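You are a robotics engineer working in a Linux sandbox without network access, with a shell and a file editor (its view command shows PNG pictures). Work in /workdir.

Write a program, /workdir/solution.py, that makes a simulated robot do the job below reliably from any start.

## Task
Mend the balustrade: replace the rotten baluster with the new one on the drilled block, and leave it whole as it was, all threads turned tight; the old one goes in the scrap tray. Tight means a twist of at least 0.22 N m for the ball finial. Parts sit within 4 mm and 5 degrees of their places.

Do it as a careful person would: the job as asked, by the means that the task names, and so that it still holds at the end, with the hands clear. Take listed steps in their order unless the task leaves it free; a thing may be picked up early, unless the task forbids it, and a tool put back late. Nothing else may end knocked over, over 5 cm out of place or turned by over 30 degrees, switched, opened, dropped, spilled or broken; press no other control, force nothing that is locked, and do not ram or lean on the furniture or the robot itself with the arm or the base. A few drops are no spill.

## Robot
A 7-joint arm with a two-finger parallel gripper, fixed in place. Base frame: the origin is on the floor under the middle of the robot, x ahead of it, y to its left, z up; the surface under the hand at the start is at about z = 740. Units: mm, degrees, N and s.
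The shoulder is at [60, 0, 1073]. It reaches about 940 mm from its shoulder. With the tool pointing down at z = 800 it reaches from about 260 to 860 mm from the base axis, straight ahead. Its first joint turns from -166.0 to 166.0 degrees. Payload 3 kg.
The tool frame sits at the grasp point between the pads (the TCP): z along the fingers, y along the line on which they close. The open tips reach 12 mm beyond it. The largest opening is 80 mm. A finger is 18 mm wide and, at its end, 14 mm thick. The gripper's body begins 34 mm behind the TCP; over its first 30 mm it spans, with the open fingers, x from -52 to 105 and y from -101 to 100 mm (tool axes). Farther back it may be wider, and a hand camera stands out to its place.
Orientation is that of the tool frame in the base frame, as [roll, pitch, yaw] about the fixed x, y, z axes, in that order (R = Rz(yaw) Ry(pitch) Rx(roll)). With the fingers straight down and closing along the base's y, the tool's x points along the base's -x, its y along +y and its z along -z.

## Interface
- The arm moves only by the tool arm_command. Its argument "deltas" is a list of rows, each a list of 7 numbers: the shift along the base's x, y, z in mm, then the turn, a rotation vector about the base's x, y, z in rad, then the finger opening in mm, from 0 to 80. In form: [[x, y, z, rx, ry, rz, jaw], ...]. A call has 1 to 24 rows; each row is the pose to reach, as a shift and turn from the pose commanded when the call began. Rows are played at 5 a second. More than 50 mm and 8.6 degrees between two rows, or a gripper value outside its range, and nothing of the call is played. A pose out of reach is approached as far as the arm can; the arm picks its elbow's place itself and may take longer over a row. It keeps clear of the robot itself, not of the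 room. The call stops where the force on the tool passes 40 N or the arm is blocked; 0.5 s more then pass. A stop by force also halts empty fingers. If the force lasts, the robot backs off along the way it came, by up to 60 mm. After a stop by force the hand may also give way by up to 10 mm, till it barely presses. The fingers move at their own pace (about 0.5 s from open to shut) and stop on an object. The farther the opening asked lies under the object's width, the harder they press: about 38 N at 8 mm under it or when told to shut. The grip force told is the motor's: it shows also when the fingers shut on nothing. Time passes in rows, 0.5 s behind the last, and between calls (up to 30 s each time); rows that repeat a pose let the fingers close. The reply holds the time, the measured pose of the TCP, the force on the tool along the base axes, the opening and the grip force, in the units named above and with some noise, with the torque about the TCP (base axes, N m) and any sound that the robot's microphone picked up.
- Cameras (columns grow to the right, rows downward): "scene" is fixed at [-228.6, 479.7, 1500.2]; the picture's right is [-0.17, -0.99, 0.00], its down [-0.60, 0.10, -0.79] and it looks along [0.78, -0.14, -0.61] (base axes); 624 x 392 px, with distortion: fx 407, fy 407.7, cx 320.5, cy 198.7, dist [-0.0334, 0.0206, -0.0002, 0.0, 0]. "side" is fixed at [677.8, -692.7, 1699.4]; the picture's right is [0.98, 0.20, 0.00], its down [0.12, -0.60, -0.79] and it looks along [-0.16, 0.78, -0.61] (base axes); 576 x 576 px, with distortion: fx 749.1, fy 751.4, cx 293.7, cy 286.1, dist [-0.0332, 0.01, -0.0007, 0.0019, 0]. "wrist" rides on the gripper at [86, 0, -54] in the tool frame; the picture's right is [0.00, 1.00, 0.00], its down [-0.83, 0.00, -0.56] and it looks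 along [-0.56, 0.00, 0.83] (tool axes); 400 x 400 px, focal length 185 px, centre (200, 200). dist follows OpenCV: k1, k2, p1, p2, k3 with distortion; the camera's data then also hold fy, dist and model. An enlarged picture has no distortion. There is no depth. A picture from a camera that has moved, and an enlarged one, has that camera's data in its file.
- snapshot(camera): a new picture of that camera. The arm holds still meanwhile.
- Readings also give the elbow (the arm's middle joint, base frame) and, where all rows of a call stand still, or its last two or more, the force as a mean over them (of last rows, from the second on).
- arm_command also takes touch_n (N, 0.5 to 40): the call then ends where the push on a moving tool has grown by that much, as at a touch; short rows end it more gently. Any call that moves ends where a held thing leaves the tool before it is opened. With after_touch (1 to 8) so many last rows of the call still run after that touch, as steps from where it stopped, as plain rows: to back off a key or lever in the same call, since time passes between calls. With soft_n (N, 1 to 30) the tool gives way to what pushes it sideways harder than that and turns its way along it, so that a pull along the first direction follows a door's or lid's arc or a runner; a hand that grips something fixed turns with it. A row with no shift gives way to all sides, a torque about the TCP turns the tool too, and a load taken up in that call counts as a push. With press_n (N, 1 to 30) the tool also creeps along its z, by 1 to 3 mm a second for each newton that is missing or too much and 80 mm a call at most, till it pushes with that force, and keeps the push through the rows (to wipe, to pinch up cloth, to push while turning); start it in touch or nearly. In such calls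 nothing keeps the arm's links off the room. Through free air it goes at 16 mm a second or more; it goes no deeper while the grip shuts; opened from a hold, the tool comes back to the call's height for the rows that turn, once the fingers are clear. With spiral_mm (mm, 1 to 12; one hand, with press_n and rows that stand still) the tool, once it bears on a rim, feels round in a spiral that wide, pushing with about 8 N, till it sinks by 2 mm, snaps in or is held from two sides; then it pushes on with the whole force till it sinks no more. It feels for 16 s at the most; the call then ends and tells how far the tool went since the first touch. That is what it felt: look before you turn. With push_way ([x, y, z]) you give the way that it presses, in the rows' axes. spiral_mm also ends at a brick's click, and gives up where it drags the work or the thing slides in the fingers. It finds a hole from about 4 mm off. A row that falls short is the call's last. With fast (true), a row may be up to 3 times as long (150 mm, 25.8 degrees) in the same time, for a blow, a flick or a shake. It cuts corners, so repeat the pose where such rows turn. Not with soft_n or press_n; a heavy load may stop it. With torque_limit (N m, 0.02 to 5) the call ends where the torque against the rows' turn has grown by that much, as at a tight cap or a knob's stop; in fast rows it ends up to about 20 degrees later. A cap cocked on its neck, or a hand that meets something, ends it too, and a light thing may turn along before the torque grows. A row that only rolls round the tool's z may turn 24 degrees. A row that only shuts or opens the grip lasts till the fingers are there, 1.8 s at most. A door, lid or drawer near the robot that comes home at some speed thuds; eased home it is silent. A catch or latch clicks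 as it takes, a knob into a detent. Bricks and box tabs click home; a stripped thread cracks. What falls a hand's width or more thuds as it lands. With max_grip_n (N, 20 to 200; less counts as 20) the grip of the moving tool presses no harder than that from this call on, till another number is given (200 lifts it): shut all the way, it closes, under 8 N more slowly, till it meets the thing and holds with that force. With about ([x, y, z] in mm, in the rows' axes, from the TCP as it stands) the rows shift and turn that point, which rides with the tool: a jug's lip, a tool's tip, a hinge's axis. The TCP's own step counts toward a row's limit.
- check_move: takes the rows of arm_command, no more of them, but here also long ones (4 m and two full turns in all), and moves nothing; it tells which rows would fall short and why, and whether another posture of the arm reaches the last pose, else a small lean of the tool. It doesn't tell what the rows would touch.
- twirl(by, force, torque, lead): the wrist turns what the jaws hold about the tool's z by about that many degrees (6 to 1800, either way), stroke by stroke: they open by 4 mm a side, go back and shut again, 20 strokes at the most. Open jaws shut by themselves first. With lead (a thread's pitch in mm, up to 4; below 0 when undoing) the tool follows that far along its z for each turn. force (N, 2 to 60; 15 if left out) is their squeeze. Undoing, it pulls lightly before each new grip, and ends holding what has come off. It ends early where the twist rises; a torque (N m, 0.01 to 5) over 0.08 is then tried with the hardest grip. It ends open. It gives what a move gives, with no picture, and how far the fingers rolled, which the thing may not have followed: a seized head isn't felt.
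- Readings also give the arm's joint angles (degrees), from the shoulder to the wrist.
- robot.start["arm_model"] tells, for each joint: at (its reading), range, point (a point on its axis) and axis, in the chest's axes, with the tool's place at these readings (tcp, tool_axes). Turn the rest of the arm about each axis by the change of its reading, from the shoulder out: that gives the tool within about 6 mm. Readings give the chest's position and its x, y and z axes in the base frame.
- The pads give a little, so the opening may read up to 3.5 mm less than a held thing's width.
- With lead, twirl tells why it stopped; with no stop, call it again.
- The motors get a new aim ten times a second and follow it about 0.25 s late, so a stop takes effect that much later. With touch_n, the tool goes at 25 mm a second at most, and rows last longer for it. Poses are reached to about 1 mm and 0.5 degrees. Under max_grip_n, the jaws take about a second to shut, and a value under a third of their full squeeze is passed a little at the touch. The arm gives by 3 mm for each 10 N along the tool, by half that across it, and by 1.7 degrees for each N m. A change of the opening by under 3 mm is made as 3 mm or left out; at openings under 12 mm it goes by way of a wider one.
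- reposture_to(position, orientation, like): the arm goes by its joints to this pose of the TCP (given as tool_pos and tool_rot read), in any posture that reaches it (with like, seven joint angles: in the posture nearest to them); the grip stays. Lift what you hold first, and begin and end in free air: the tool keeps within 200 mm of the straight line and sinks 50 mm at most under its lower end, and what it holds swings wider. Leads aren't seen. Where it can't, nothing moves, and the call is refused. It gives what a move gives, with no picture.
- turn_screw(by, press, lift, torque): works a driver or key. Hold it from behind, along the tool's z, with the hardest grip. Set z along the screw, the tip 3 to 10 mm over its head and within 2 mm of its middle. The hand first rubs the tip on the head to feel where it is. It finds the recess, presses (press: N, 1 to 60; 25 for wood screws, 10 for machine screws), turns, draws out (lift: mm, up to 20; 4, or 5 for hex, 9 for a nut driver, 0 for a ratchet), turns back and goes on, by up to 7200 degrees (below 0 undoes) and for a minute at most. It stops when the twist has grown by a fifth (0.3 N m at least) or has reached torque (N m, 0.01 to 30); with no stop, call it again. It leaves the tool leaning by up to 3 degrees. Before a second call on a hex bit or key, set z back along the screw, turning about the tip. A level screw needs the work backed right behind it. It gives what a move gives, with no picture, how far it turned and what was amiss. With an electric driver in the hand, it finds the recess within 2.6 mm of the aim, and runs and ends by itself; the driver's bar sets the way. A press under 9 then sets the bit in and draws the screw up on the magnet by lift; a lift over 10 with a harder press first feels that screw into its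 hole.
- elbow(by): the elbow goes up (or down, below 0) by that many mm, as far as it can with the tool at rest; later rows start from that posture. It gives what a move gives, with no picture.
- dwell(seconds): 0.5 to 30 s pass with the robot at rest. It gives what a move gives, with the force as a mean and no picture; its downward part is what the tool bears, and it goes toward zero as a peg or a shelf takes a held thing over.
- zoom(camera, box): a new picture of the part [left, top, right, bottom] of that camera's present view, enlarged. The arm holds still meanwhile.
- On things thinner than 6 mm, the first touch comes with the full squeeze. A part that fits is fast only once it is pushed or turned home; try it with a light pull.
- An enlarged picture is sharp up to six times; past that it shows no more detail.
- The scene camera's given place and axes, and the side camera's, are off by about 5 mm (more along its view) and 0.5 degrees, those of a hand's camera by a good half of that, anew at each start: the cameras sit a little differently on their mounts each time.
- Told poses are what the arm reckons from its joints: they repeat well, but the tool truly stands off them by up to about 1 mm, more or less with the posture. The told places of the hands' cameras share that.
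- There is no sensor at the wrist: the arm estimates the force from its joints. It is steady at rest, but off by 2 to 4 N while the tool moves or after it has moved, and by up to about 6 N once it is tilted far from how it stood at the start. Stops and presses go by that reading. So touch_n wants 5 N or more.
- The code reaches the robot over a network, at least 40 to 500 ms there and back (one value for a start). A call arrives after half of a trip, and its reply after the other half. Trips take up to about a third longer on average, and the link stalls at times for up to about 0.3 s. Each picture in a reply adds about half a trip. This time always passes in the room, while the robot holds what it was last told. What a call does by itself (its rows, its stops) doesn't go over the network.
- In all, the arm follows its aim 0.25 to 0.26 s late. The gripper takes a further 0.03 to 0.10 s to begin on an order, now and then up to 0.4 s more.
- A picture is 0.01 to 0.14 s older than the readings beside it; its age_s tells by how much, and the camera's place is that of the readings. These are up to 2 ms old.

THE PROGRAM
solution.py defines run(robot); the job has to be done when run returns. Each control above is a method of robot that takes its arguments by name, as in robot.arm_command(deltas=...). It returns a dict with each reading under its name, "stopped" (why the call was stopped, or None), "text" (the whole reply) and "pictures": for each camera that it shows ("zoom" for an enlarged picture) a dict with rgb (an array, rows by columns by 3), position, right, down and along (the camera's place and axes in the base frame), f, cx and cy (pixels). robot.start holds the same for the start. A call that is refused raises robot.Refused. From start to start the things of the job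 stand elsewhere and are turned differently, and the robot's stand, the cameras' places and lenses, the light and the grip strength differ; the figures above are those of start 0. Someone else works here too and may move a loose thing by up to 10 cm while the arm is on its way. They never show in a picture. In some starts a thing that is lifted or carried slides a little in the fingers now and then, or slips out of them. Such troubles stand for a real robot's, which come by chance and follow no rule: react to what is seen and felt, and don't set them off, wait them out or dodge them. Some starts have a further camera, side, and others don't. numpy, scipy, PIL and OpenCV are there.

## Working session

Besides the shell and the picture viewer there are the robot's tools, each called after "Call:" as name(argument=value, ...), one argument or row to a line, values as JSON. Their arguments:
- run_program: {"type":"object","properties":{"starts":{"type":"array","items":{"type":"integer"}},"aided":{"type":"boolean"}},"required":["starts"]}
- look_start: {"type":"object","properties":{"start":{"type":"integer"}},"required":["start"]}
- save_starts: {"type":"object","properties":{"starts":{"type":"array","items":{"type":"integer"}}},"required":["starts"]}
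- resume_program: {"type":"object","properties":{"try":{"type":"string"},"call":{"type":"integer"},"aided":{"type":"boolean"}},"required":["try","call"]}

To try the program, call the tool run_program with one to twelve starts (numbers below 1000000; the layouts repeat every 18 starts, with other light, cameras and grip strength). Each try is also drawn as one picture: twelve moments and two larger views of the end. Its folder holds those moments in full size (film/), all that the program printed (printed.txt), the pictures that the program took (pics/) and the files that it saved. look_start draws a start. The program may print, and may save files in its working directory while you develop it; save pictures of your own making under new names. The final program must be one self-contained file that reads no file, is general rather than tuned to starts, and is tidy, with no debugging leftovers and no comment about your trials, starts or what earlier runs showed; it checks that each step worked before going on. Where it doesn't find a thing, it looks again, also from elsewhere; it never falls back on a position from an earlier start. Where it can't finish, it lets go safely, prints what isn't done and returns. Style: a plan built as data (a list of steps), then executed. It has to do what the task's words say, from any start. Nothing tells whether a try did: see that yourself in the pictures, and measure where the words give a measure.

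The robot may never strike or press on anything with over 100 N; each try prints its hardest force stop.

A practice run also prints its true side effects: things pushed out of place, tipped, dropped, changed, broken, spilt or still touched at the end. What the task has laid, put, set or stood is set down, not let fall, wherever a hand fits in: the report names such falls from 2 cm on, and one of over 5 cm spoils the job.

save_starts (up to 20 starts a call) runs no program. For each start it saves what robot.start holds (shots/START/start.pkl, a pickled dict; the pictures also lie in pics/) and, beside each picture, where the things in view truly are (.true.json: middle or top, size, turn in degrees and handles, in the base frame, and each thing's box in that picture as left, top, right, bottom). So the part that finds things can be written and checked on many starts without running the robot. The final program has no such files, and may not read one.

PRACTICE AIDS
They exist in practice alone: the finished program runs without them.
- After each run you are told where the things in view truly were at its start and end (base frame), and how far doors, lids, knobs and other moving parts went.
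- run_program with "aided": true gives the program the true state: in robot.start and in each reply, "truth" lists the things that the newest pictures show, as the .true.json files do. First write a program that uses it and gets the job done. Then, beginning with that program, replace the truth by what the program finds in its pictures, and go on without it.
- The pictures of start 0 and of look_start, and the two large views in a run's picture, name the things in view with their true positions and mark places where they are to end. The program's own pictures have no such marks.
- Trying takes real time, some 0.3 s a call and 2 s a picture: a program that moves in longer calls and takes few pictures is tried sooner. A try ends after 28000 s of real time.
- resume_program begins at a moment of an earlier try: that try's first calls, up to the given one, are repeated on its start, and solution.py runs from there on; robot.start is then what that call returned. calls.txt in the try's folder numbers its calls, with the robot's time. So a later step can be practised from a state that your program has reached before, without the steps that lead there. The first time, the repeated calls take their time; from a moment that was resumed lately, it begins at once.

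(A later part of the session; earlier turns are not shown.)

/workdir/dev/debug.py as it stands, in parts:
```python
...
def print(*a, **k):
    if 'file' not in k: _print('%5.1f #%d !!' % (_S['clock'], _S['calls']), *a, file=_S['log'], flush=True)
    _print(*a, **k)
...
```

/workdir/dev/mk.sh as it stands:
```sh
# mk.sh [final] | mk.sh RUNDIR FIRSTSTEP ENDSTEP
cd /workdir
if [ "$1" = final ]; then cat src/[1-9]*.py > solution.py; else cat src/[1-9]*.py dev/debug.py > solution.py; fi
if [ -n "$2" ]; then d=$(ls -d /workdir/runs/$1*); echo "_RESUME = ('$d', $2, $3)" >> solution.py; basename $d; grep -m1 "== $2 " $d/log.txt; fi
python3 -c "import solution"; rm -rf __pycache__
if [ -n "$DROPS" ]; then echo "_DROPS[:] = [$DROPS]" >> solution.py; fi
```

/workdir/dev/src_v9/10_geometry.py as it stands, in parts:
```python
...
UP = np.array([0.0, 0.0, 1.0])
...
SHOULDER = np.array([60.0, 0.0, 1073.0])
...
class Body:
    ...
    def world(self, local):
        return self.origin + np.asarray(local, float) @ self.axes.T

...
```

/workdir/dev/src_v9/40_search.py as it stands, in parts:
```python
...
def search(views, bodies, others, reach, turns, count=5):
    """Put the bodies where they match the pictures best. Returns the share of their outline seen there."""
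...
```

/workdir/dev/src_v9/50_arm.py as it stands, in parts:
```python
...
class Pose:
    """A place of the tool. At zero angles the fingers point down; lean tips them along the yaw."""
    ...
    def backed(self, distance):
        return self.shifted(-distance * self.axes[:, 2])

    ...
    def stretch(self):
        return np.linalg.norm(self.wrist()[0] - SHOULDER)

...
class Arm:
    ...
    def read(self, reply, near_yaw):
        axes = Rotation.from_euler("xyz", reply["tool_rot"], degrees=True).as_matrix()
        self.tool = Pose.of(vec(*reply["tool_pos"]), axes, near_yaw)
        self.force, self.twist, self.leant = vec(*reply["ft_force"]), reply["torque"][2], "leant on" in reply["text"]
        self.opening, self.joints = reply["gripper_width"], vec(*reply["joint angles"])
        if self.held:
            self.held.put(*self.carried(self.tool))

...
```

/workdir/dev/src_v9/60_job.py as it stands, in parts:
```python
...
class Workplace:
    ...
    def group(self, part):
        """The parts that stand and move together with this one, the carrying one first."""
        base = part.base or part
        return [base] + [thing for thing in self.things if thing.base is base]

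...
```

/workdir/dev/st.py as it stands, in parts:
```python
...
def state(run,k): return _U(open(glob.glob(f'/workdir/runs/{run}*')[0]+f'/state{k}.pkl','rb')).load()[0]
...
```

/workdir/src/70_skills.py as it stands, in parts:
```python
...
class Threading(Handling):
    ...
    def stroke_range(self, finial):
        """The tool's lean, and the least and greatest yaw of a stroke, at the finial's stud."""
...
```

```bash
cd /workdir && for r in 088 089 090 091 092 093; do ls -d runs/${r}_*; cut -c1-230 runs/${r}_*/printed.txt | head -14; done
```

```text
runs/088_start523
start 327.1 [715.4, 427.4, 970.1] -124.1 F [0.9, -0.7, 5.2] T -0.07 w 32.6 41.7  [([782.0, 311.0, 846.0], -61.0), ([716.0, 428.0, 965.0], -57.0)]
dwell 330.6 [715.4, 427.4, 970.1] -124.0 F [0.9, -0.2, 4.2] T 0.04 w 32.6 41.2  [([782.0, 311.0, 846.0], -61.0), ([716.0, 428.0, 965.0], -57.0)]
step 331.4 [715.4, 427.4, 970.1] -123.1 F [0.4, 0.8, 5.7] T 0.05 w 32.6 40.7  [([782.0, 311.0, 846.0], -61.0), ([716.0, 428.0, 965.0], -56.0)]
step 332.3 [715.4, 427.4, 970.1] -122.2 F [0.3, -0.4, 6.2] T -0.03 w 32.6 41.2  [([782.0, 311.0, 846.0], -61.0), ([716.0, 428.0, 965.0], -55.0)]
step 333.2 [715.4, 427.4, 970.1] -121.2 F [-0.2, -0.3, 5.3] T -0.12 w 32.6 41.2  [([782.0, 311.0, 846.0], -61.0), ([716.0, 428.0, 965.0], -54.0)]
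step 334.1 [715.4, 427.4, 970.1] -120.2 F [-1.3, -0.3, 5.5] T -0.16 w 32.4 41.2  [([782.0, 311.0, 846.0], -61.0), ([716.0, 428.0, 965.0], -53.0)]
step 335.0 [715.4, 427.4, 970.1] -119.1 F [-0.2, -1.3, 5.7] T -0.1 w 32.4 41.5  [([782.0, 311.0, 846.0], -61.0), ([716.0, 428.0, 965.0], -52.0)]
step 335.9 [715.5, 427.4, 970.2] -118.1 F [-1.5, -0.2, 5.7] T -0.01 w 32.4 41.7  [([782.0, 311.0, 846.0], -61.0), ([716.0, 428.0, 965.0], -51.0)]
step 336.8 [715.5, 427.4, 970.2] -116.9 F [-1.0, -0.7, 5.5] T -0.05 w 32.4 41.3  [([782.0, 311.0, 846.0], -61.0), ([716.0, 428.0, 965.0], -50.0)]
step 337.8 [715.5, 427.4, 970.2] -115.9 F [-0.9, -0.7, 4.2] T 0.02 w 32.4 40.9  [([782.0, 311.0, 846.0], -61.0), ([716.0, 428.0, 965.0], -49.0)]
step4 338.9 [715.5, 427.4, 970.2] -112.0 F [-2.1, -1.6, 5.4] T -0.06 w 32.4 41.1  [([782.0, 311.0, 846.0], -61.0), ([716.0, 428.0, 965.0], -45.0)]
step4 340.1 [715.6, 427.4, 970.2] -107.7 F [-0.1, 1.0, 5.4] T -0.09 w 32.4 40.7  [([782.0, 311.0, 846.0], -61.0), ([716.0, 428.0, 965.0], -40.0)]
step4 341.1 [715.6, 427.4, 970.2] -104.0 F [0.6, 0.6, 6.1] T -0.04 w 32.4 41.2  [([782.0, 311.0, 846.0], -61.0), ([716.0, 428.0, 965.0], -37.0)]
runs/089_start523
start 327.1 [715.4, 427.4, 970.1] -124.1 F [0.9, -0.7, 5.2] T -0.07 w 32.6 41.7  [([782.0, 311.0, 846.0], -61.0), ([716.0, 428.0, 965.0], -57.0)]
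step0 330.8 [715.4, 427.4, 970.1] -119.9 F [0.4, -0.9, 5.0] T -0.01 w 32.6 41.5  [([782.0, 311.0, 846.0], -61.0), ([716.0, 428.0, 965.0], -53.0)]
None
step1 333.0 [715.5, 427.4, 970.1] -115.7 F [-1.4, -1.5, 5.9] T 0.09 w 32.4 41.2  [([782.0, 311.0, 846.0], -61.0), ([716.0, 428.0, 965.0], -48.0)]
None
step12 345.2 [713.1, 429.3, 971.2] -120.7 F [-4.6, 4.6, 6.1] T -0.42 w 32.0 38.1  [([780.0, 312.0, 846.0], -60.0), ([713.0, 429.0, 965.0], -80.0)]
None
step13 347.3 [713.7, 430.0, 971.2] -116.5 F [-3.2, 4.6, 4.4] T -0.45 w 32.0 39.4  [([780.0, 312.0, 846.0], -60.0), ([713.0, 429.0, 965.0], -80.0)]
None
step14 349.5 [713.5, 429.5, 971.2] -119.2 F [-3.9, 1.8, 4.5] T 0.14 w 32.0 38.7  [([780.0, 312.0, 846.0], -60.0), ([713.0, 429.0, 965.0], -80.0)]
None
end 375.8 [714.5, 428.8, 970.2] -122.7 F [-2.1, 0.6, 3.5] T 0.63 w 32.0 38.9  [([781.0, 312.0, 846.0], -61.0), ([715.0, 430.0, 965.0], -77.0)]
runs/090_start505
start 326.6 [716.4, 431.0, 976.3] -120.6 F [1.8, 1.6, 0.2] T -0.06 w 32.0 35.8 stopped in row 2: the held thing left the too [([782.0, 312.0, 846.0], -60.0), ([716.0, 430.0, 965.0], -79.0)]
end 327.8 [716.4, 431.0, 976.3] -120.7 F [0.7, 0.8, 0.3] T 0.02 w 32.0 36.6  [([782.0, 312.0, 846.0], -60.0), ([716.0, 430.0, 965.0], -79.0)]
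runs/091_start523
up 328.1 [715.4, 427.4, 970.1] -124.0 F [1.7, 0.1, 1.6] T -0.06 w 32.6 41.2  [([782.0, 311.0, 846.0], -61.0), ([716.0, 428.0, 965.0], -57.0)]
no press none 408.8 [715.4, 427.5, 970.3] -123.9 F [-0.8, 0.3, 0.4] T -0.05 w 32.2 39.5  [([782.0, 311.0, 846.0], -61.0), ([716.0, 428.0, 965.0], -55.0)]
down 409.8 [715.4, 427.5, 970.3] -123.9 F [-1.3, 0.0, 5.4] T 0.04 w 32.2 39.7  [([782.0, 311.0, 846.0], -61.0), ([716.0, 428.0, 965.0], -55.0)]
press EVENT 33 444.6 [715.6, 427.8, 970.3] -123.5 F [-1.3, -1.3, 5.9] T -0.03 w 32.0 39.7  [([782.0, 311.0, 846.0], -61.0), ([716.0, 428.0, 965.0], -52.0)]
runs/092_start523
open 333.3 [715.9, 428.1, 970.6] -151.8 F [0.4, -0.3, 1.1] T -0.06 w 52.0 0.0  [([782.0, 311.0, 846.0], -60.0), ([715.0, 429.0, 965.0], -110.0)]
turn 342.0 [714.6, 430.3, 970.4] -104.6 F [0.7, 4.4, 7.8] T -0.57 w 32.8 42.9  [([782.0, 311.0, 846.0], -60.0), ([714.0, 428.0, 965.0], -109.0)]
after (24, 6, 24, 48) 347.8 [715.4, 428.1, 970.7] -151.7 F [0.4, 0.0, 1.0] T -0.03 w 51.6 0.2  [([782.0, 311.0, 846.0], -60.0), ([714.0, 428.0, 965.0], -109.0)]
turn 356.2 [713.6, 430.7, 970.0] -105.0 F [-5.3, 4.2, 10.1] T -0.66 w 32.8 44.1  [([781.0, 310.0, 846.0], -59.0), ([712.0, 426.0, 965.0], -107.0)]
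after (0, 6, 24, 48) 362.3 [715.6, 427.7, 970.0] -151.8 F [-0.2, -0.2, 0.2] T -0.03 w 52.0 0.1  [([781.0, 309.0, 846.0], -59.0), ([712.0, 425.0, 965.0], -107.0)]
turn 371.4 [715.4, 430.6, 969.0] -127.9 F [1.7, 6.4, 11.9] T -0.37 w 32.2 44.1  [([780.0, 309.0, 846.0], -59.0), ([711.0, 425.0, 965.0], -106.0)]
after (0, 10, 24, 24) 377.7 [715.6, 427.8, 970.7] -151.7 F [-0.4, -0.4, 0.7] T 0.02 w 52.0 0.1  [([780.0, 309.0, 846.0], -59.0), ([710.0, 424.0, 965.0], -106.0)]
turn 382.6 [715.0, 428.2, 959.9] -103.8 F [-0.3, 1.2, 1.5] T -0.02 w 0.0 32.8 stopped in row 7: the held thing left the too [([780.0, 293.0, 846.0], -56.0), ([705.0, 405.0, 965.0], -103.0)]
after (0, 10, 8, 64) 388.1 [716.2, 427.1, 970.9] -168.0 F [3.1, -0.9, 0.9] T 0.07 w 52.4 1.1  [([776.0, 290.0, 847.0], -56.0), ([697.0, 399.0, 966.0], -103.0)]
.1, -167.7]
ft_force: [0.5, -0.1, 1.3]
mean force: [0.55, -0.11, 1.31]
torque: [0.04, -0.07, -0.06]
gripper_width: 0.0
runs/093_start523
press none 380.0 [715.5, 427.6, 970.3] -123.9 F [-1.6, -1.5, 4.8] T 0.15 w 32.2 40.2  [([782.0, 311.0, 846.0], -61.0), ([716.0, 428.0, 965.0], -55.0)]
```

```bash
cd /workdir && awk 'index($0,"== 3 "){f=1} f' runs/100_start703/log.txt | grep "spin_up<unscrew.*torque\|comes_away\|!!\|try_pull<unscrew" | sed -E 's/ +/ /g; s/\[ /[/g; s/stopped in (row [0-9]+): the torque.*J/STOP \1 J/' | cut -c1-150 | awk 'NR>3' | head -75; echo; python3 - <<'EOF'
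import re,glob
for f in sorted(glob.glob('/workdir/runs/*/log.txt')):
    n=int(re.search(r'start(\d+)',f).group(1))
    for l in open(f):
        if re.search(r'   (unscrew<|spin_down<|spin_up<)',l) and ' F [' in l:
            m=re.search(r'\[([^\]]*)\] F \[([^\]]*)\]',l); F=[float(x) for x in m.group(2).split()]
            if F[2]>11 and f>'/workdir/runs/057': print(f[14:28],n%18,re.sub(' +',' ',l.strip())[:140])
EOF
```

```text
844.5 #456 !! unscrew the second finial: the second finial does not come loose
1019.2 #571 spin_up<unscrew<take_off_finial 14 {'torque_limit': 0.4} [707.1 397.9 968.8] F [3.5 -0.9 -0.1] Tz 0.2 w 32.9 J 9 51 36 64 -29 72 -177 sw -
1031.8 #575 spin_up<unscrew<take_off_finial 14 {'torque_limit': 0.4} [707.1 397.5 970.1] F [2.9 -1.2 -1.1] Tz 0.06 w 33.6 J 9 50 36 64 -29 72 -177 sw 
1044.9 #579 spin_up<unscrew<take_off_finial 14 {'torque_limit': 0.4} [706.5 398.3 970.8] F [-0.3 -0.4 -0.5] Tz 0.07 w 32.9 J 9 50 36 64 -28 72 -177 sw
1057.4 #583 spin_up<unscrew<take_off_finial 14 {'torque_limit': 0.4} [706.1 397.7 971.8] F [-0.2 0.8 -0.8] Tz 0.01 w 33.9 J 9 50 36 64 -28 72 -177 sw 
1069.1 #587 spin_up<unscrew<take_off_finial 14 {'torque_limit': 0.4} [706.1 397.9 972.9] F [0.6 1.8 -0.2] Tz 0.04 w 33.9 J 9 50 36 64 -28 72 -177 sw -
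1080.3 #591 spin_up<unscrew<take_off_finial 14 {'torque_limit': 0.4} [706.1 397.9 974. ] F [0.1 0.6 0.2] Tz 0.1 w 32.9 J 10 50 36 64 -28 73 -177 sw -3
1091.8 #595 spin_up<unscrew<take_off_finial 14 {'torque_limit': 0.4} [705.9 398. 974.4] F [-4.6 0. 0.9] Tz 0.19 w 33.9 J 10 50 36 64 -28 73 -177 sw -3
1103.1 #599 spin_up<unscrew<take_off_finial 14 {'torque_limit': 0.4} [706. 397.9 975.3] F [-1. -1.2 3.3] Tz 0.05 w 33.9 J 10 50 36 64 -28 73 -177 sw -
1104.3 #600 move<comes_away<spin_up 1 [706. 397.9 975.3] F [-0.5 -0.7 1.1] Tz 0.05 w 33.9 J 10 50 35 64 -28 73 -177 sw -30
1105.3 #601 move<comes_away<spin_up 1 [706. 398. 975.3] F [-1. -1. 3.4] Tz 0.04 w 33.9 J 10 50 35 64 -28 73 -177 sw -30
1116.7 #605 spin_up<unscrew<take_off_finial 14 {'torque_limit': 0.4} [706.2 397.3 975.2] F [-1.5 -0.4 0.3] Tz 0.19 w 32.9 J 9 50 36 64 -28 73 -177 sw 
1117.8 #606 move<comes_away<spin_up 1 [706.3 397.4 975.2] F [-0.8 -0.6 -0.5] Tz 0.19 w 32.9 J 9 50 35 64 -28 73 -177 sw -30
1118.9 #607 move<comes_away<spin_up 1 [706.2 397.5 975.1] F [-1.4 -0.8 2.5] Tz 0.16 w 32.9 J 9 50 35 64 -28 72 -177 sw -30
1130.2 #611 spin_up<unscrew<take_off_finial 14 {'torque_limit': 0.4} [706.7 398.1 975. ] F [-0.2 0. -0.8] Tz 0.19 w 33.9 J 10 50 35 63 -28 73 -177 sw 
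1131.2 #612 move<comes_away<spin_up 1 [706.5 398. 975.8] F [-0.5 -0.3 -0.5] Tz 0.17 w 33.9 J 10 50 35 63 -28 73 -177 sw -30
1132.4 #613 move<comes_away<spin_up 1 [706.4 398.2 974.8] F [-0.7 -0.6 3.1] Tz 0.21 w 33.9 J 10 50 35 63 -28 73 -177 sw -30
1144.9 #617 spin_up<unscrew<take_off_finial 14 {'torque_limit': 0.4} [706.3 397.9 975.1] F [-0.7 -1.7 -0.2] Tz 0.09 w 33.9 J 10 50 35 64 -28 73 -177 s
1146.0 #618 move<comes_away<spin_up 1 [706.2 397.9 975.1] F [-0.4 -0.7 -1. ] Tz 0.09 w 33.9 J 10 50 35 64 -28 73 -177 sw -30
1147.1 #619 move<comes_away<spin_up 1 [706.3 397.9 975.1] F [-0.8 -0.9 2.1] Tz 0.11 w 33.9 J 10 50 35 64 -28 73 -177 sw -30
1158.6 #623 spin_up<unscrew<take_off_finial 14 {'torque_limit': 0.4} [705.8 397.8 974.9] F [-0.9 -0.3 -0.3] Tz 0.18 w 32.9 J 10 50 35 64 -28 73 -177 s
1159.7 #624 move<comes_away<spin_up 1 [706. 397.5 975.6] F [-0.5 -0.6 -0.3] Tz 0.18 w 32.9 J 10 50 35 64 -28 73 -177 sw -30
1160.8 #625 move<comes_away<spin_up 1 [705.9 397.5 974.5] F [-0.4 -0.7 2.3] Tz 0.13 w 32.9 J 10 50 35 64 -28 73 -177 sw -30
1172.0 #629 spin_up<unscrew<take_off_finial 14 {'torque_limit': 0.4} [706.3 398.2 974.7] F [-0.9 -0.7 0.4] Tz -0.04 w 33.9 J 10 50 35 64 -28 73 -177 s
1173.2 #630 move<comes_away<spin_up 1 [706.3 398.1 975.6] F [-0.1 -0.7 -0.5] Tz 0.04 w 33.9 J 10 50 35 64 -28 73 -177 sw -30
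1174.3 #631 move<comes_away<spin_up 1 [706.3 398.1 974.8] F [-0.2 -0.8 3.8] Tz 0.21 w 33.9 J 10 50 35 64 -28 72 -177 sw -30
1185.7 #635 spin_up<unscrew<take_off_finial 14 {'torque_limit': 0.4} [706.5 397.9 974.9] F [-0.1 -0.5 -0.6] Tz 0.1 w 32.9 J 10 50 35 64 -28 73 -177 sw
1186.8 #636 move<comes_away<spin_up 1 [706.3 397.9 975.6] F [0.6 -1.1 -1.5] Tz -0.01 w 32.9 J 10 50 35 64 -28 73 -177 sw -30
1187.9 #637 move<comes_away<spin_up 1 [706.3 398.1 974.7] F [0.5 -1.2 2. ] Tz 0.16 w 32.9 J 10 50 35 64 -28 73 -177 sw -30
1199.5 #641 spin_up<unscrew<take_off_finial 14 {'torque_limit': 0.4} [706.3 398.2 975.1] F [1. -0.8 -0.5] Tz 0.24 w 32.9 J 10 50 35 64 -28 73 -177 sw 
1200.6 #642 move<comes_away<spin_up 1 [706.2 398.1 976. ] F [1.3 -0.7 -0.8] Tz 0.18 w 32.9 J 10 50 35 64 -28 73 -177 sw -30
1201.7 #643 move<comes_away<spin_up 1 [706.1 398.1 975.3] F [0. -0.9 3.2] Tz 0.11 w 32.9 J 10 50 35 64 -28 73 -177 sw -30
1212.9 #647 spin_up<unscrew<take_off_finial 14 {'torque_limit': 0.4} [706.5 398.3 975.2] F [0.7 -0.4 -1.2] Tz 0.15 w 33.9 J 10 50 35 63 -28 73 -177 sw
1214.0 #648 move<comes_away<spin_up 1 [706.5 398.3 976.1] F [0.4 -0.1 -2.2] Tz 0.14 w 33.9 J 10 50 35 63 -28 73 -177 sw -30
1215.1 #649 move<comes_away<spin_up 1 [706.3 398.6 975.3] F [-0.3 -0.6 2. ] Tz 0.1 w 33.9 J 10 50 35 64 -28 73 -177 sw -30
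1226.1 #653 spin_up<unscrew<take_off_finial 14 {'torque_limit': 0.4} [706.2 397.8 974.9] F [0.6 0.1 -0.3] Tz 0.15 w 33.9 J 10 50 35 64 -28 73 -177 sw 
1227.2 #654 move<comes_away<spin_up 1 [706.1 397.9 974.9] F [0.6 0. -0.1] Tz 0.17 w 33.9 J 10 50 35 64 -28 73 -177 sw -30
1228.3 #655 move<comes_away<spin_up 1 [706.2 398. 974.8] F [0.1 -0.2 2.9] Tz 0.17 w 33.9 J 10 50 35 64 -28 72 -177 sw -30
1239.8 #659 spin_up<unscrew<take_off_finial 14 {'torque_limit': 0.4} [706.4 397.9 974.8] F [0.9 -0.3 -0.5] Tz 0.09 w 32.9 J 10 50 35 64 -28 73 -177 sw
1240.9 #660 move<comes_away<spin_up 1 [706.4 397.9 974.8] F [1. -0.5 -0.6] Tz 0.1 w 32.9 J 10 50 35 64 -28 73 -177 sw -30
1242.0 #661 move<comes_away<spin_up 1 [706.4 398. 974.7] F [0.7 -0.6 2.7] Tz 0.09 w 32.9 J 10 50 35 64 -28 73 -177 sw -30
1253.4 #665 spin_up<unscrew<take_off_finial 14 {'torque_limit': 0.4} [706.1 397.9 975. ] F [0.5 -0.3 0.7] Tz 0.08 w 32.9 J 10 50 35 64 -28 73 -177 sw 
1254.5 #666 move<comes_away<spin_up 1 [706.2 397.9 975.6] F [0.8 -0.5 -0.2] Tz 0.14 w 32.9 J 10 50 35 64 -28 73 -177 sw -30
1255.7 #667 move<comes_away<spin_up 1 [705.9 397.9 974.7] F [-0.9 -0.1 3.4] Tz 0.13 w 32.9 J 10 50 35 64 -28 72 -177 sw -30
1277.1 #677 try_pull<unscrew<take_off_finial 8 {'max_grip_n': 200} [706.7 399.1 975. ] F [-0.6 -0.7 -1.2] Tz 0.15 w 33.9 J 23 46 12 64 -9 70 -40 sw -1
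1278.2 #678 move<comes_away<try_pull 1 [706.9 399. 976. ] F [-0.4 0. -1.5] Tz 0.17 w 33.9 J 23 46 12 64 -9 70 -40 sw -10
1279.3 #679 move<comes_away<try_pull 1 [706.7 399.2 974.9] F [-1.5 -0.7 2. ] Tz 0.27 w 33.9 J 24 46 12 64 -9 70 -40 sw -10
1332.2 #709 try_pull<unscrew<take_off_finial 8 {'max_grip_n': 200} [707.4 398.9 974.4] F [-0.4 -0.8 -1. ] Tz 0.18 w 33.2 J 23 46 13 63 -10 70 -40 sw -
1333.3 #710 move<comes_away<try_pull 1 [707.6 398.9 975.2] F [-0.8 -1.5 -1.1] Tz 0.12 w 33.2 J 23 46 13 63 -10 71 -40 sw -11
1334.5 #711 move<comes_away<try_pull 1 [707.5 398.9 974.4] F [-1. -0.9 2.8] Tz 0.02 w 33.2 J 23 46 13 64 -10 70 -40 sw -11
1386.5 #741 try_pull<unscrew<take_off_finial 8 {'max_grip_n': 200} [707.8 398.3 974.6] F [0. -0.5 0.1] Tz 0.19 w 33.9 J 22 46 14 64 -10 70 -39 sw -11
1387.6 #742 move<comes_away<try_pull 1 [708. 398.4 975.5] F [0.3 -0.1 0.3] Tz 0.21 w 33.9 J 22 46 14 64 -10 70 -40 sw -11
1388.7 #743 move<comes_away<try_pull 1 [708.1 398.3 974.5] F [-1.2 -0.7 3.3] Tz 0.21 w 33.9 J 22 46 14 64 -10 70 -39 sw -11
1444.3 #776 try_pull<unscrew<take_off_finial 8 {'max_grip_n': 200} [707. 399. 974.1] F [0.5 0.6 -0.3] Tz 0.03 w 33.9 J 22 46 14 64 -11 70 -39 sw -12
1445.4 #777 move<comes_away<try_pull 1 [707.2 398.8 975. ] F [0.7 0.6 0. ] Tz 0.08 w 33.6 J 22 46 14 64 -11 70 -39 sw -12
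1446.5 #778 move<comes_away<try_pull 1 [707.6 399.1 974.4] F [0.1 0.1 4.1] Tz 0.11 w 33.6 J 22 46 14 64 -11 70 -39 sw -12
1498.2 #808 try_pull<unscrew<take_off_finial 8 {'max_grip_n': 200} [707.7 399.1 974.7] F [0. -0.7 0.1] Tz 0.2 w 33.6 J 22 46 14 64 -11 70 -39 sw -12
1499.3 #809 move<comes_away<try_pull 1 [707.5 398.9 975.6] F [0.5 -0.8 -0.2] Tz -0.07 w 33.6 J 22 46 14 64 -11 70 -39 sw -12
1500.4 #810 move<comes_away<try_pull 1 [707.6 398.9 974.8] F [0.2 -0.7 4. ] Tz 0.06 w 33.6 J 22 46 14 64 -11 70 -39 sw -12
1537.6 #833 !! unscrew the second finial: the second finial does not come off
1555.1 #842 try_pull<unscrew<take_off_finial 8 {'max_grip_n': 200} [707.4 399. 974.7] F [-0.3 -0.6 -0.4] Tz 0.19 w 32.9 J 22 46 14 63 -11 71 -39 sw -1
1556.2 #843 move<comes_away<try_pull 1 [707.6 398.9 975.6] F [-0.2 -0.8 -0.5] Tz 0.12 w 32.9 J 22 46 14 63 -11 71 -39 sw -12
1557.3 #844 move<comes_away<try_pull 1 [707.7 399. 974.5] F [-0.3 -1.5 2.9] Tz 0.16 w 32.9 J 22 46 14 63 -11 71 -39 sw -12
1609.7 #874 try_pull<unscrew<take_off_finial 8 {'max_grip_n': 200} [707.3 398.8 974.8] F [0.3 -0.3 -0.3] Tz 0.18 w 32.9 J 22 46 14 64 -11 70 -39 sw -1
1610.8 #875 move<comes_away<try_pull 1 [707.3 398.9 975.5] F [0.4 0.3 -0.6] Tz 0.09 w 32.9 J 22 46 14 64 -11 70 -39 sw -12
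1611.9 #876 move<comes_away<try_pull 1 [707.5 399.2 974.8] F [0.1 0.3 2.4] Tz 0.11 w 32.9 J 22 46 14 64 -11 70 -39 sw -12
1663.7 #906 try_pull<unscrew<take_off_finial 8 {'max_grip_n': 200} [707.9 398.9 974.1] F [-0.6 0.1 -1.4] Tz 0.25 w 32.9 J 22 46 15 64 -11 70 -39 sw -1
1664.8 #907 move<comes_away<try_pull 1 [707.7 399. 975.1] F [-0.1 -0.4 -1.6] Tz 0.15 w 32.9 J 22 46 15 64 -11 70 -39 sw -12
1665.8 #908 move<comes_away<try_pull 1 [707.8 399.2 974.1] F [-0.4 -0.4 2.5] Tz 0.12 w 32.9 J 22 46 15 64 -11 70 -39 sw -12
1721.2 #941 try_pull<unscrew<take_off_finial 8 {'max_grip_n': 200} [707.7 398.8 974.7] F [0.2 -0.3 -0.2] Tz 0.36 w 33.2 J 22 46 15 63 -11 71 -39 sw -1
1722.3 #942 move<comes_away<try_pull 1 [707.7 398.8 974.7] F [0.2 -0.3 -0.1] Tz 0.38 w 33.2 J 22 46 15 63 -11 71 -39 sw -12
1723.4 #943 move<comes_away<try_pull 1 [707.7 398.9 974.6] F [-0.6 -0.5 2.9] Tz 0.35 w 33.2 J 22 46 15 64 -11 70 -39 sw -12
1775.5 #973 try_pull<unscrew<take_off_finial 8 {'max_grip_n': 200} [707.9 398.8 974.6] F [-0.1 0.4 -0.2] Tz 0.15 w 32.9 J 22 46 15 64 -11 70 -39 sw -1
1776.6 #974 move<comes_away<try_pull 1 [707.9 398.8 974.6] F [-0.2 0.4 -0.1] Tz 0.15 w 32.9 J 22 46 15 64 -11 70 -39 sw -12
1777.7 #975 move<comes_away<try_pull 1 [707.9 398.9 974.6] F [-0.7 0.2 2.8] Tz 0.14 w 32.9 J 22 46 15 64 -11 70 -39 sw -13
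```

```bash
cd /workdir && cat > /tmp/p.py <<'EOF'
import numpy as np, math
def show(tag, r): print(tag, r['tool_pos'], r['tool_rot'], r['ft_force'], r['stopped'], '|', [l for l in r['text'].split('\n') if not l.startswith(('clock','tool_','ft_','mean f','torque','gripper','joint','elbow','chest'))])
def run(robot):
    show('start', robot.start)
    show('still', robot.arm_command(deltas=[[0,0,0,0,0,0,52]]*3))
    show('up45', robot.arm_command(deltas=[[0,0,z,0,0,0,52] for z in (11,22,33,45)]))
    show('still', robot.arm_command(deltas=[[0,0,0,0,0,0,52]]*3))
    show('down20', robot.arm_command(deltas=[[0,0,z,0,0,0,52] for z in (-10,-20)]))
    show('still', robot.arm_command(deltas=[[0,0,0,0,0,0,52]]*3))
    show('in', robot.arm_command(deltas=[[-20,0,10,0,0,0,52],[-40,0,20,0,0,0,52]]))
    show('still', robot.arm_command(deltas=[[0,0,0,0,0,0,52]]*3))
EOF
cp /tmp/p.py solution.py; sed -n 136,143p runs/100_start703/calls.txt
python3 - <<'EOF'
import re,glob
import numpy as np
rows=[]
for f in sorted(glob.glob('/workdir/runs/*/log.txt')):
    if f<'/workdir/runs/068': continue
    prev=None; L=[l for l in open(f) if ' F [' in l]
    for i,l in enumerate(L):
        if 'move<comes_away' in l and 'move<comes_away' not in L[i-1]:
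            g=lambda l:[np.array([float(x) for x in s.split()]) for s in re.search(r'\[([^\]]*)\] F \[([^\]]*)\]',l).groups()]
            a,b=g(L[i-1]),g(l)
            rows.append(('start' if 'start_thread' in l else 'off', b[0][2]-a[0][2], b[1][2], a[1][2], f[14:27]))
for kind in ('start','off'):
    r=[x for x in rows if x[0]==kind and '703' not in x[4]]
    dz=np.array([x[1] for x in r]); F=np.array([x[2] for x in r]); free=(dz>1.4)&(F>-8)
    print(kind,len(r),'free',free.sum())
    for m,name in ((free,'free'),(~free,'held')):
        if m.any(): print('  ',name,'dz',np.percentile(dz[m],[0,5,25,50,75,95,100]).round(1),'F',np.percentile(F[m],[0,5,25,50,75,95,100]).round(1))
print([ (x[4],round(x[1],1),x[2],x[3]) for x in rows if x[0]=='off' and '703' not in x[4] and not (x[1]>1.4 and x[2]>-8)])
print([ (x[4],round(x[1],1),x[2],x[3]) for x in rows if x[0]=='start' and (x[1]>1.0 or x[2]>-3)])
EOF
```

```text
136 365.3 s arm_command
137 366.6 s arm_command
138 367.7 s arm_command
139 369.4 s arm_command
140 371.2 s arm_command
141 372.4 s arm_command
142 374.2 s arm_command
143 377.5 s arm_command
start 121 free 0
   held dz [-0.4 -0.1  0.   0.   0.1  0.3  0.7] F [-9.6 -8.2 -6.8 -5.9 -4.  -1.9  1.6]
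off 170 free 163
   free dz [1.8 2.  2.4 2.8 3.1 3.5 6. ] F [-3.3 -2.5 -1.4 -0.7  0.1  1.6  2. ]
   held dz [1.  1.  1.1 1.3 1.4 1.4 1.4] F [-1.8 -1.4 -0.4 -0.2  1.8  1.9  1.9]
[('068_start217/', np.float64(1.3), np.float64(1.9), np.float64(6.6)), ('068_start217/', np.float64(1.1), np.float64(1.9), np.float64(6.5)), ('100_start704/', np.float64(1.3), np.float64(-0.6), np.float64(0.5)), ('100_start704/', np.float64(1.0), np.float64(-0.2), np.float64(1.8)), ('100_start704/', np.float64(1.4), np.float64(-1.8), np.float64(2.2)), ('100_start704/', np.float64(1.1), np.float64(-0.3), np.float64(-1.2)), ('100_start706/', np.float64(1.4), np.float64(1.8), np.float64(2.0))]
[('068_start212/', np.float64(-0.1), np.float64(-1.9), np.float64(5.1)), ('068_start217/', np.float64(0.4), np.float64(1.6), np.float64(5.4)), ('069_start217/', np.float64(0.1), np.float64(-2.5), np.float64(6.2)), ('071_start304/', np.float64(0.0), np.float64(-1.6), np.float64(5.8)), ('071_start307/', np.float64(0.1), np.float64(-2.8), np.float64(7.6)), ('074_start1003', np.float64(0.0), np.float64(-1.0), np.float64(6.2)), ('074_start314/', np.float64(0.0), np.float64(-2.5), np.float64(4.3)), ('074_start316/', np.float64(0.1), np.float64(-2.6), np.float64(5.9)), ('074_start316/', np.float64(0.1), np.float64(-2.5), np.float64(4.0)), ('078_start403/', np.float64(-0.1), np.float64(-2.5), np.float64(5.1)), ('078_start406/', np.float64(0.1), np.float64(-1.7), np.float64(5.2)), ('086_start513/', np.float64(0.0), np.float64(-1.3), np.float64(6.1)), ('086_start515/', np.float64(0.0), np.float64(-1.0), np.float64(7.7)), ('100_start708/', np.float64(0.1), np.float64(-2.1), np.float64(8.1)), ('100_start709/', np.float64(0.2), np.float64(-2.8), np.float64(5.0))]
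```

Call:
resume_program(
  try="100_start703",
  call=139,
)

```text
start 703: the program ran to its end; ended at 380 s after 7 calls; force stops 0; side effects: none; picture: runs/101_start703/film.png
truly, at the start (base frame, mm): balustrade sill middle [782.0, 310.0, 846.0], turned -61.0 degrees; baluster middle [743.0, 381.0, 841.0], turned -61.0 degrees; baluster middle [522.0, 147.0, 829.0], turned -54.0 degrees; baluster middle [796.0, 286.0, 841.0], turned -61.0 degrees; baluster middle [822.0, 239.0, 841.0], turned -61.0 degrees; drilled rail middle [782.0, 310.0, 913.0], turned -61.0 degrees; handrail middle [782.0, 310.0, 931.0], turned -61.0 degrees; ball finial middle [716.0, 428.0, 965.0], turned -61.0 degrees; ball finial middle [849.0, 192.0, 965.0], turned -61.0 degrees; rotten baluster middle [769.0, 333.0, 841.0], turned -61.0 degrees; scrap tray top [452.0, 442.0, 744.0], turned -26.0 degrees
truly, at the end (base frame, mm): balustrade sill middle [784.0, 311.0, 846.0], turned -60.0 degrees; baluster middle [744.0, 381.0, 841.0], turned -60.0 degrees; baluster middle [522.0, 147.0, 829.0], turned -54.0 degrees; baluster middle [798.0, 288.0, 841.0], turned -60.0 degrees; baluster middle [824.0, 241.0, 841.0], turned -60.0 degrees; drilled rail middle [784.0, 311.0, 913.0], turned -60.0 degrees; handrail middle [784.0, 311.0, 931.0], turned -60.0 degrees; ball finial middle [717.0, 428.0, 965.0], turned -108.0 degrees; ball finial middle [781.0, -50.0, 763.0], turned 91.0 degrees; rotten baluster middle [771.0, 334.0, 841.0], turned -60.0 degrees; scrap tray top [452.0, 442.0, 744.0], turned -26.0 degrees; scrap tray middle [452.0, 442.0, 755.0], turned -26.0 degrees; leaflet middle [534.0, 738.0, 873.0], turned -36.0 degrees; drilled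 block middle [522.0, 147.0, 752.0], turned -54.0 degrees
start [717.7, 428.1, 970.2] [-179.9, 0.6, -96.3] [0.1, 0.4, -0.5] None | []
still [717.7, 428.1, 970.3] [-179.9, 0.6, -96.3] [0.1, 0.4, -0.5] None | []
up45 [717.9, 424.9, 1005.1] [179.7, 0.0, -95.8] [-0.7, 1.2, -1.2] None | []
still [717.9, 424.9, 1004.9] [179.7, 0.0, -95.8] [-0.6, 1.2, -1.0] None | []
down20 [718.8, 424.5, 985.0] [179.7, 0.0, -95.8] [-0.2, 0.3, -0.4] None | []
still [718.8, 424.5, 985.0] [179.7, 0.0, -95.8] [-0.4, 0.4, -0.9] None | []
in [678.2, 425.1, 1004.1] [179.8, 0.0, -95.8] [0.1, 0.3, -1.4] None | []
still [678.3, 425.3, 1004.4] [179.7, 0.0, -95.8] [0.0, 0.4, -1.0] None | []
```

```bash
cd /workdir && cp dev/final_b.py solution.py; awk 'index($0,"== 3 "){f=1} f' runs/100_start703/log.txt | grep "move<reach_for\|stopped\|!!\|move<release\|confirm<locate.*sill" | sed -E 's/ +/ /g; s/\[ /[/g; s/Tz.*(stopped.{30}).*/\1/; s/ Tz.*//; s/tilt.*//' | cut -c1-120 | awk 'NR>18 && NR<110' | grep -v "move<release" | head -64; grep -h -o "stopped in row.*" runs/097_start621/printed.txt runs/09*/printed.txt | head -3; grep -rh -o "the commanded pose is now[^.;]*" runs/*/printed.txt | sort | uniq -c | head
```

```text
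459.6 #198 spin_up<unscrew<take_off_finial 20 {'torque_limit': 0.4} [717.2 427.7 970.2] F [-0.5 -0.4 -0.4] stopped in ro
467.3 #202 fit31 confirm<locate v30 sill 8 0.89 [786. 311.2 738.7] yaw 120.0 
474.3 #206 move<reach_for<grip_ball 1 [717.5 428.2 969.2] F [0.4 0.4 -0.5]
489.1 #217 fit34 confirm<locate v32 sill 8 0.91 [786.2 311.3 739.2] yaw 119.9 
494.5 #219 fit36 confirm<locate v33 sill 8 0.86 [785.3 310.5 739.2] yaw 120.0 
501.4 #223 move<reach_for<grip_ball 1 [716.8 428.3 969.9] F [0. 0.2 -1.6]
505.3 #225 spin_up<unscrew<take_off_finial 20 {'torque_limit': 0.4} [717.1 428. 970.1] F [2.8 0.1 -0.3] stopped in row 2
512.2 #229 fit39 confirm<locate v35 sill 8 0.88 [786.2 311. 738.9] yaw 119.9 
519.2 #233 move<reach_for<grip_ball 1 [718.7 427.2 969.5] F [0.2 0. -0.4]
533.7 #244 fit42 confirm<locate v37 sill 8 0.85 [786.4 311.1 739.2] yaw 119.9 
537.4 #246 fit44 confirm<locate v38 sill 8 0.86 [786.2 310.6 739.2] yaw 120.0 
544.4 #250 move<reach_for<grip_ball 1 [718.8 427.4 970. ] F [0.1 -0.3 0.1]
560.3 #262 fit47 confirm<locate v40 sill 8 0.91 [786.8 310.8 738.9] yaw 120.0 
562.8 #264 fit49 confirm<locate v41 sill 8 0.87 [786.4 310.6 739. ] yaw 120.1 
569.7 #268 move<reach_for<grip_ball 1 [718.7 427.3 969.8] F [0.9 0.1 -0.7]
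583.0 #278 fit52 confirm<locate v43 sill 8 0.93 [786.7 310.6 739.2] yaw 120.1 
585.3 #280 fit54 confirm<locate v44 sill 8 0.89 [786.6 310.4 739. ] yaw 120.1 
592.2 #284 move<reach_for<grip_ball 1 [718.6 427. 969.8] F [0.2 0.5 -0.8]
603.3 #292 fit57 confirm<locate v46 sill 8 0.88 [786.4 309.9 738.8] yaw 120.3 
605.7 #294 fit59 confirm<locate v47 sill 8 0.91 [785.9 309.8 738.6] yaw 120.3 
612.8 #298 move<reach_for<grip_ball 1 [718.2 426. 969.2] F [0.7 0.5 -0.7]
625.2 #307 fit62 confirm<locate v49 sill 8 0.89 [785.5 309.4 739. ] yaw 120.5 
627.6 #309 fit64 confirm<locate v50 sill 8 0.90 [785.5 309.6 738.9] yaw 120.6 
634.5 #313 move<reach_for<grip_ball 1 [716.7 425.3 969.6] F [0. -0.7 -0.3]
645.3 #321 fit67 confirm<locate v52 sill 8 0.89 [785.5 309.4 739. ] yaw 120.5 
647.7 #323 fit69 confirm<locate v53 sill 8 0.88 [785.6 309.4 738.9] yaw 120.6 
654.8 #327 move<reach_for<grip_ball 1 [717. 425. 969.2] F [0.2 0.3 -0.8]
664.1 #334 fit72 confirm<locate v55 sill 8 0.86 [785.8 309.4 738.9] yaw 120.6 
666.6 #336 fit74 confirm<locate v56 sill 8 0.89 [786. 309.2 739.2] yaw 120.7 
674.3 #340 move<reach_for<grip_ball 1 [717.3 423.6 970.2] F [-0.1 1. -0.5]
691.8 #353 fit77 confirm<locate v58 sill 8 0.91 [786.2 308.8 739.3] yaw 120.4 
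695.2 #355 fit79 confirm<locate v59 sill 8 0.91 [786.5 308.9 738.9] yaw 120.6 
703.0 #359 move<reach_for<grip_ball 1 [717.4 423.8 969.2] F [0.7 0.5 -0.6]
717.1 #369 fit82 confirm<locate v61 sill 8 0.80 [785.6 307.5 739. ] yaw 121.1 
719.5 #371 fit84 confirm<locate v62 sill 8 0.89 [785.7 307.6 738.9] yaw 121.2 
726.4 #375 move<reach_for<grip_ball 1 [716.1 422.6 969. ] F [-0.2 0.4 -0.6]
739.5 #384 fit87 confirm<locate v64 sill 8 0.82 [785.6 306.9 738.7] yaw 121.5 
741.9 #386 fit89 confirm<locate v65 sill 8 0.88 [785.6 306.9 738.8] yaw 121.6 
748.8 #390 move<reach_for<grip_ball 1 [715.1 421.8 968.7] F [-0.2 -0.4 -0.1]
760.2 #398 fit92 confirm<locate v67 sill 8 0.86 [787.5 306.1 738.8] yaw 122.3 
762.6 #400 fit94 confirm<locate v68 sill 8 0.91 [786.8 306. 738.8] yaw 122.3 
769.5 #404 move<reach_for<grip_ball 1 [715. 419.3 968.8] F [0.9 0.3 -0.3]
778.8 #411 fit97 confirm<locate v70 sill 8 0.89 [787.4 305.8 738.9] yaw 122.5 
781.6 #413 fit99 confirm<locate v71 sill 8 0.87 [787.4 305.5 738.6] yaw 122.6 
788.5 #417 move<reach_for<grip_ball 1 [714.7 417.9 968.5] F [0.3 0.5 -0.5]
799.3 #425 fit102 confirm<locate v73 sill 8 0.90 [786.8 304.8 739. ] yaw 122.9 
801.7 #427 fit104 confirm<locate v74 sill 8 0.88 [786.8 304.7 738.8] yaw 122.9 
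808.6 #431 move<reach_for<grip_ball 1 [713.8 417.5 968.8] F [0.2 -0.1 0.5]
822.6 #441 fit107 confirm<locate v76 sill 8 0.88 [786.1 303.7 739. ] yaw 123.4 
825.0 #443 fit109 confirm<locate v77 sill 8 0.90 [786.1 303.5 738.7] yaw 123.4 
831.9 #447 move<reach_for<grip_ball 1 [711.6 415.6 968.4] F [-0.5 0. -1.5]
844.5 #456 fit112 confirm<locate v79 sill 8 0.90 [786. 302.9 739. ] yaw 123.7 
844.5 #456 !! unscrew the second finial: the second finial does not come loose
850.3 #460 fit114 confirm<locate v80 sill 8 0.89 [785.6 302.8 738.6] yaw 123.7 
857.3 #464 move<reach_for<grip_ball 1 [711. 414.8 968. ] F [1.2 0.4 0.2]
874.3 #476 fit117 confirm<locate v82 sill 8 0.90 [787.7 299.5 738.8] yaw 125.5 
876.8 #478 fit119 confirm<locate v83 sill 8 0.90 [787.6 299.2 738.8] yaw 125.5 
883.7 #482 move<reach_for<grip_ball 1 [709.7 409. 968.5] F [-0.1 0.1 -0.2]
902.3 #495 fit122 confirm<locate v85 sill 8 0.91 [790.5 296.8 739.3] yaw 127.2 
905.2 #497 fit124 confirm<locate v86 sill 8 0.91 [790.5 296.8 738.8] yaw 127.3 
912.0 #501 move<reach_for<grip_ball 1 [709.1 403.1 968.4] F [0.4 0. 1.1]
926.6 #512 fit127 confirm<locate v88 sill 8 0.92 [794.2 295.7 739.1] yaw 129.6 
929.1 #514 fit129 confirm<locate v89 sill 8 0.89 [794.2 295.8 738.9] yaw 129.7 
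936.0 #518 move<reach_for<grip_ball 1 [708.6 398.4 968.6] F [-0.2 -0.3 -0.3]
stopped in row 2: the held thing left the too [([782.0, 312.0, 846.0], -60.0), ([716.0, 430.0, 965.0], -79.0)]
stopped in row 7: the held thing left the too [([780.0, 293.0, 846.0], -56.0), ([705.0, 405.0, 965.0], -103.0)]
      1 the commanded pose is now the measured one
      1 the commanded pose is now the measured one None [('e sill', [782
      2 the commanded pose is now the measured one [ 0
      1 the commanded pose is now the measured one [3
      3 the commanded pose is now the measured one']
      8 the commanded pose is now the measured one)
```

```bash
cd /workdir && sh dev/mk.sh && cat dev/st.py && cat > /tmp/q.py <<'EOF'
exec(open('/workdir/dev/st.py').read())
import glob,re
for z in (970,980,1005,1015): print(z, round(Pose((718,425,z),84).stretch(),1))
seen={}
for d in sorted(glob.glob('/workdir/runs/*/state2.pkl'),reverse=True):
    n=int(re.search(r'start(\d+)',d).group(1))%18
    if n not in seen and d>'/workdir/runs/068': seen[n]=d.split('/')[3]
for n in sorted(seen):
    try: job=state(seen[n],2)
    except Exception as e: print(n,seen[n],e); continue
    job=job[0] if isinstance(job,tuple) else job
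    out=[]
    for name in ('first finial','second finial'):
        f=job.parts[name]; lean,lo,hi=job.stroke_range(f); ball=job.sill.world(f.home)
        ys=np.linspace(lo,hi,9)
        out.append('r %d lean %2d span %3d  st %d/%d backed %d/%d'%(np.linalg.norm((ball-SHOULDER)[:2]),lean,hi-lo,Pose(ball+10*UP,(lo+hi)/2,lean).stretch(),max(Pose(ball+10*UP,y,lean).stretch() for y in ys),Pose(ball+7*UP,(lo+hi)/2,lean).backed(45).stretch(),max(Pose(ball+7*UP,y,lean).backed(45).stretch() for y in ys)))
    print(n,seen[n],' | '.join(out))
EOF
python3 /tmp/q.py; grep -l "not reached" runs/0[6-9]*/printed.txt runs/1*/printed.txt
```

```text
exec(open('/workdir/dev/util.py').read())
class _U(pickle.Unpickler):
    def persistent_load(s, i): return None if i in('robot','view') else globals()[i[2:]] if i[0]=='g' else globals()[i[2:]].solids
    def find_class(s,m,n): return globals()[n] if n in globals() and m.split('.')[0] not in ('numpy','builtins','scipy') else super().find_class(m,n)
def state(run,k): return _U(open(glob.glob(f'/workdir/runs/{run}*')[0]+f'/state{k}.pkl','rb')).load()[0]
def detail(j,pose,pts,op=None):
    return ' '.join('%s:%s'%(b.name[:4],[int(min(99,s.distance(b.local(pts)).min())) for s in b.solids]) for b in j.moving_bodies(pose,op or j.arm.jaw))
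970 703.1
980 704.6
1005 709.1
1015 711.1
0 100_start702 r 741 lean  0 span 290  st 663/663 backed 671/671 | r 675 lean  0 span 290  st 598/598 backed 608/608
1 100_start703 r 813 lean 17 span 120  st 673/703 backed 666/704 | r 783 lean  0 span 290  st 705/705 backed 713/713
2 100_start704 r 801 lean 10 span 120  st 685/704 backed 684/707 | r 593 lean  0 span 290  st 518/518 backed 529/529
3 100_start705 r 709 lean  0 span 290  st 631/631 backed 640/640 | r 688 lean  0 span 290  st 611/611 backed 620/620
4 100_start706 r 739 lean  0 span 290  st 661/661 backed 669/669 | r 554 lean  0 span 290  st 480/480 backed 491/491
5 100_start707 r 702 lean  0 span 290  st 625/625 backed 634/634 | r 577 lean  0 span 290  st 503/503 backed 514/514
6 100_start708 r 816 lean 22 span 130  st 660/704 backed 648/704 | r 621 lean  0 span 290  st 545/545 backed 556/556
7 100_start709 r 686 lean  0 span 290  st 609/609 backed 618/618 | r 789 lean 10 span 160  st 674/705 backed 673/711
8 078_start404 r 685 lean  0 span 290  st 608/608 backed 617/617 | r 797 lean 10 span 140  st 681/705 backed 680/710
9 099_start621 r 735 lean  0 span 290  st 657/657 backed 666/666 | r 706 lean  0 span 290  st 629/629 backed 638/638
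10 086_start514 r 794 lean 10 span 140  st 678/702 backed 677/708 | r 789 lean 10 span 160  st 673/704 backed 673/711
11 086_start515 r 774 lean  0 span 290  st 696/696 backed 704/704 | r 533 lean  0 span 290  st 459/459 backed 471/471
12 086_start516 r 565 lean  0 span 290  st 490/490 backed 502/502 | r 686 lean  0 span 290  st 609/609 backed 618/618
13 086_start517 r 690 lean  0 span 290  st 613/613 backed 622/622 | r 860 lean 27 span  70  st 689/705 backed 673/694
14 086_start518 r 413 lean  0 span 290  st 345/345 backed 361/361 | r 661 lean  0 span 290  st 585/585 backed 594/594
15 086_start519 r 610 lean  0 span 290  st 535/535 backed 545/545 | r 350 lean  0 span 290  st 286/286 backed 305/305
16 086_start520 r 552 lean  0 span 290  st 478/478 backed 490/490 | r 759 lean  0 span 290  st 681/681 backed 689/689
17 086_start521 r 529 lean  0 span 290  st 456/456 backed 468/468 | r 443 lean  0 span 290  st 373/373 backed 387/387
runs/067_start135/printed.txt
runs/067_start136/printed.txt
runs/072_start311/printed.txt
runs/083_start505/printed.txt
runs/086_start517/printed.txt
runs/086_start523/printed.txt
runs/100_start703/printed.txt
```

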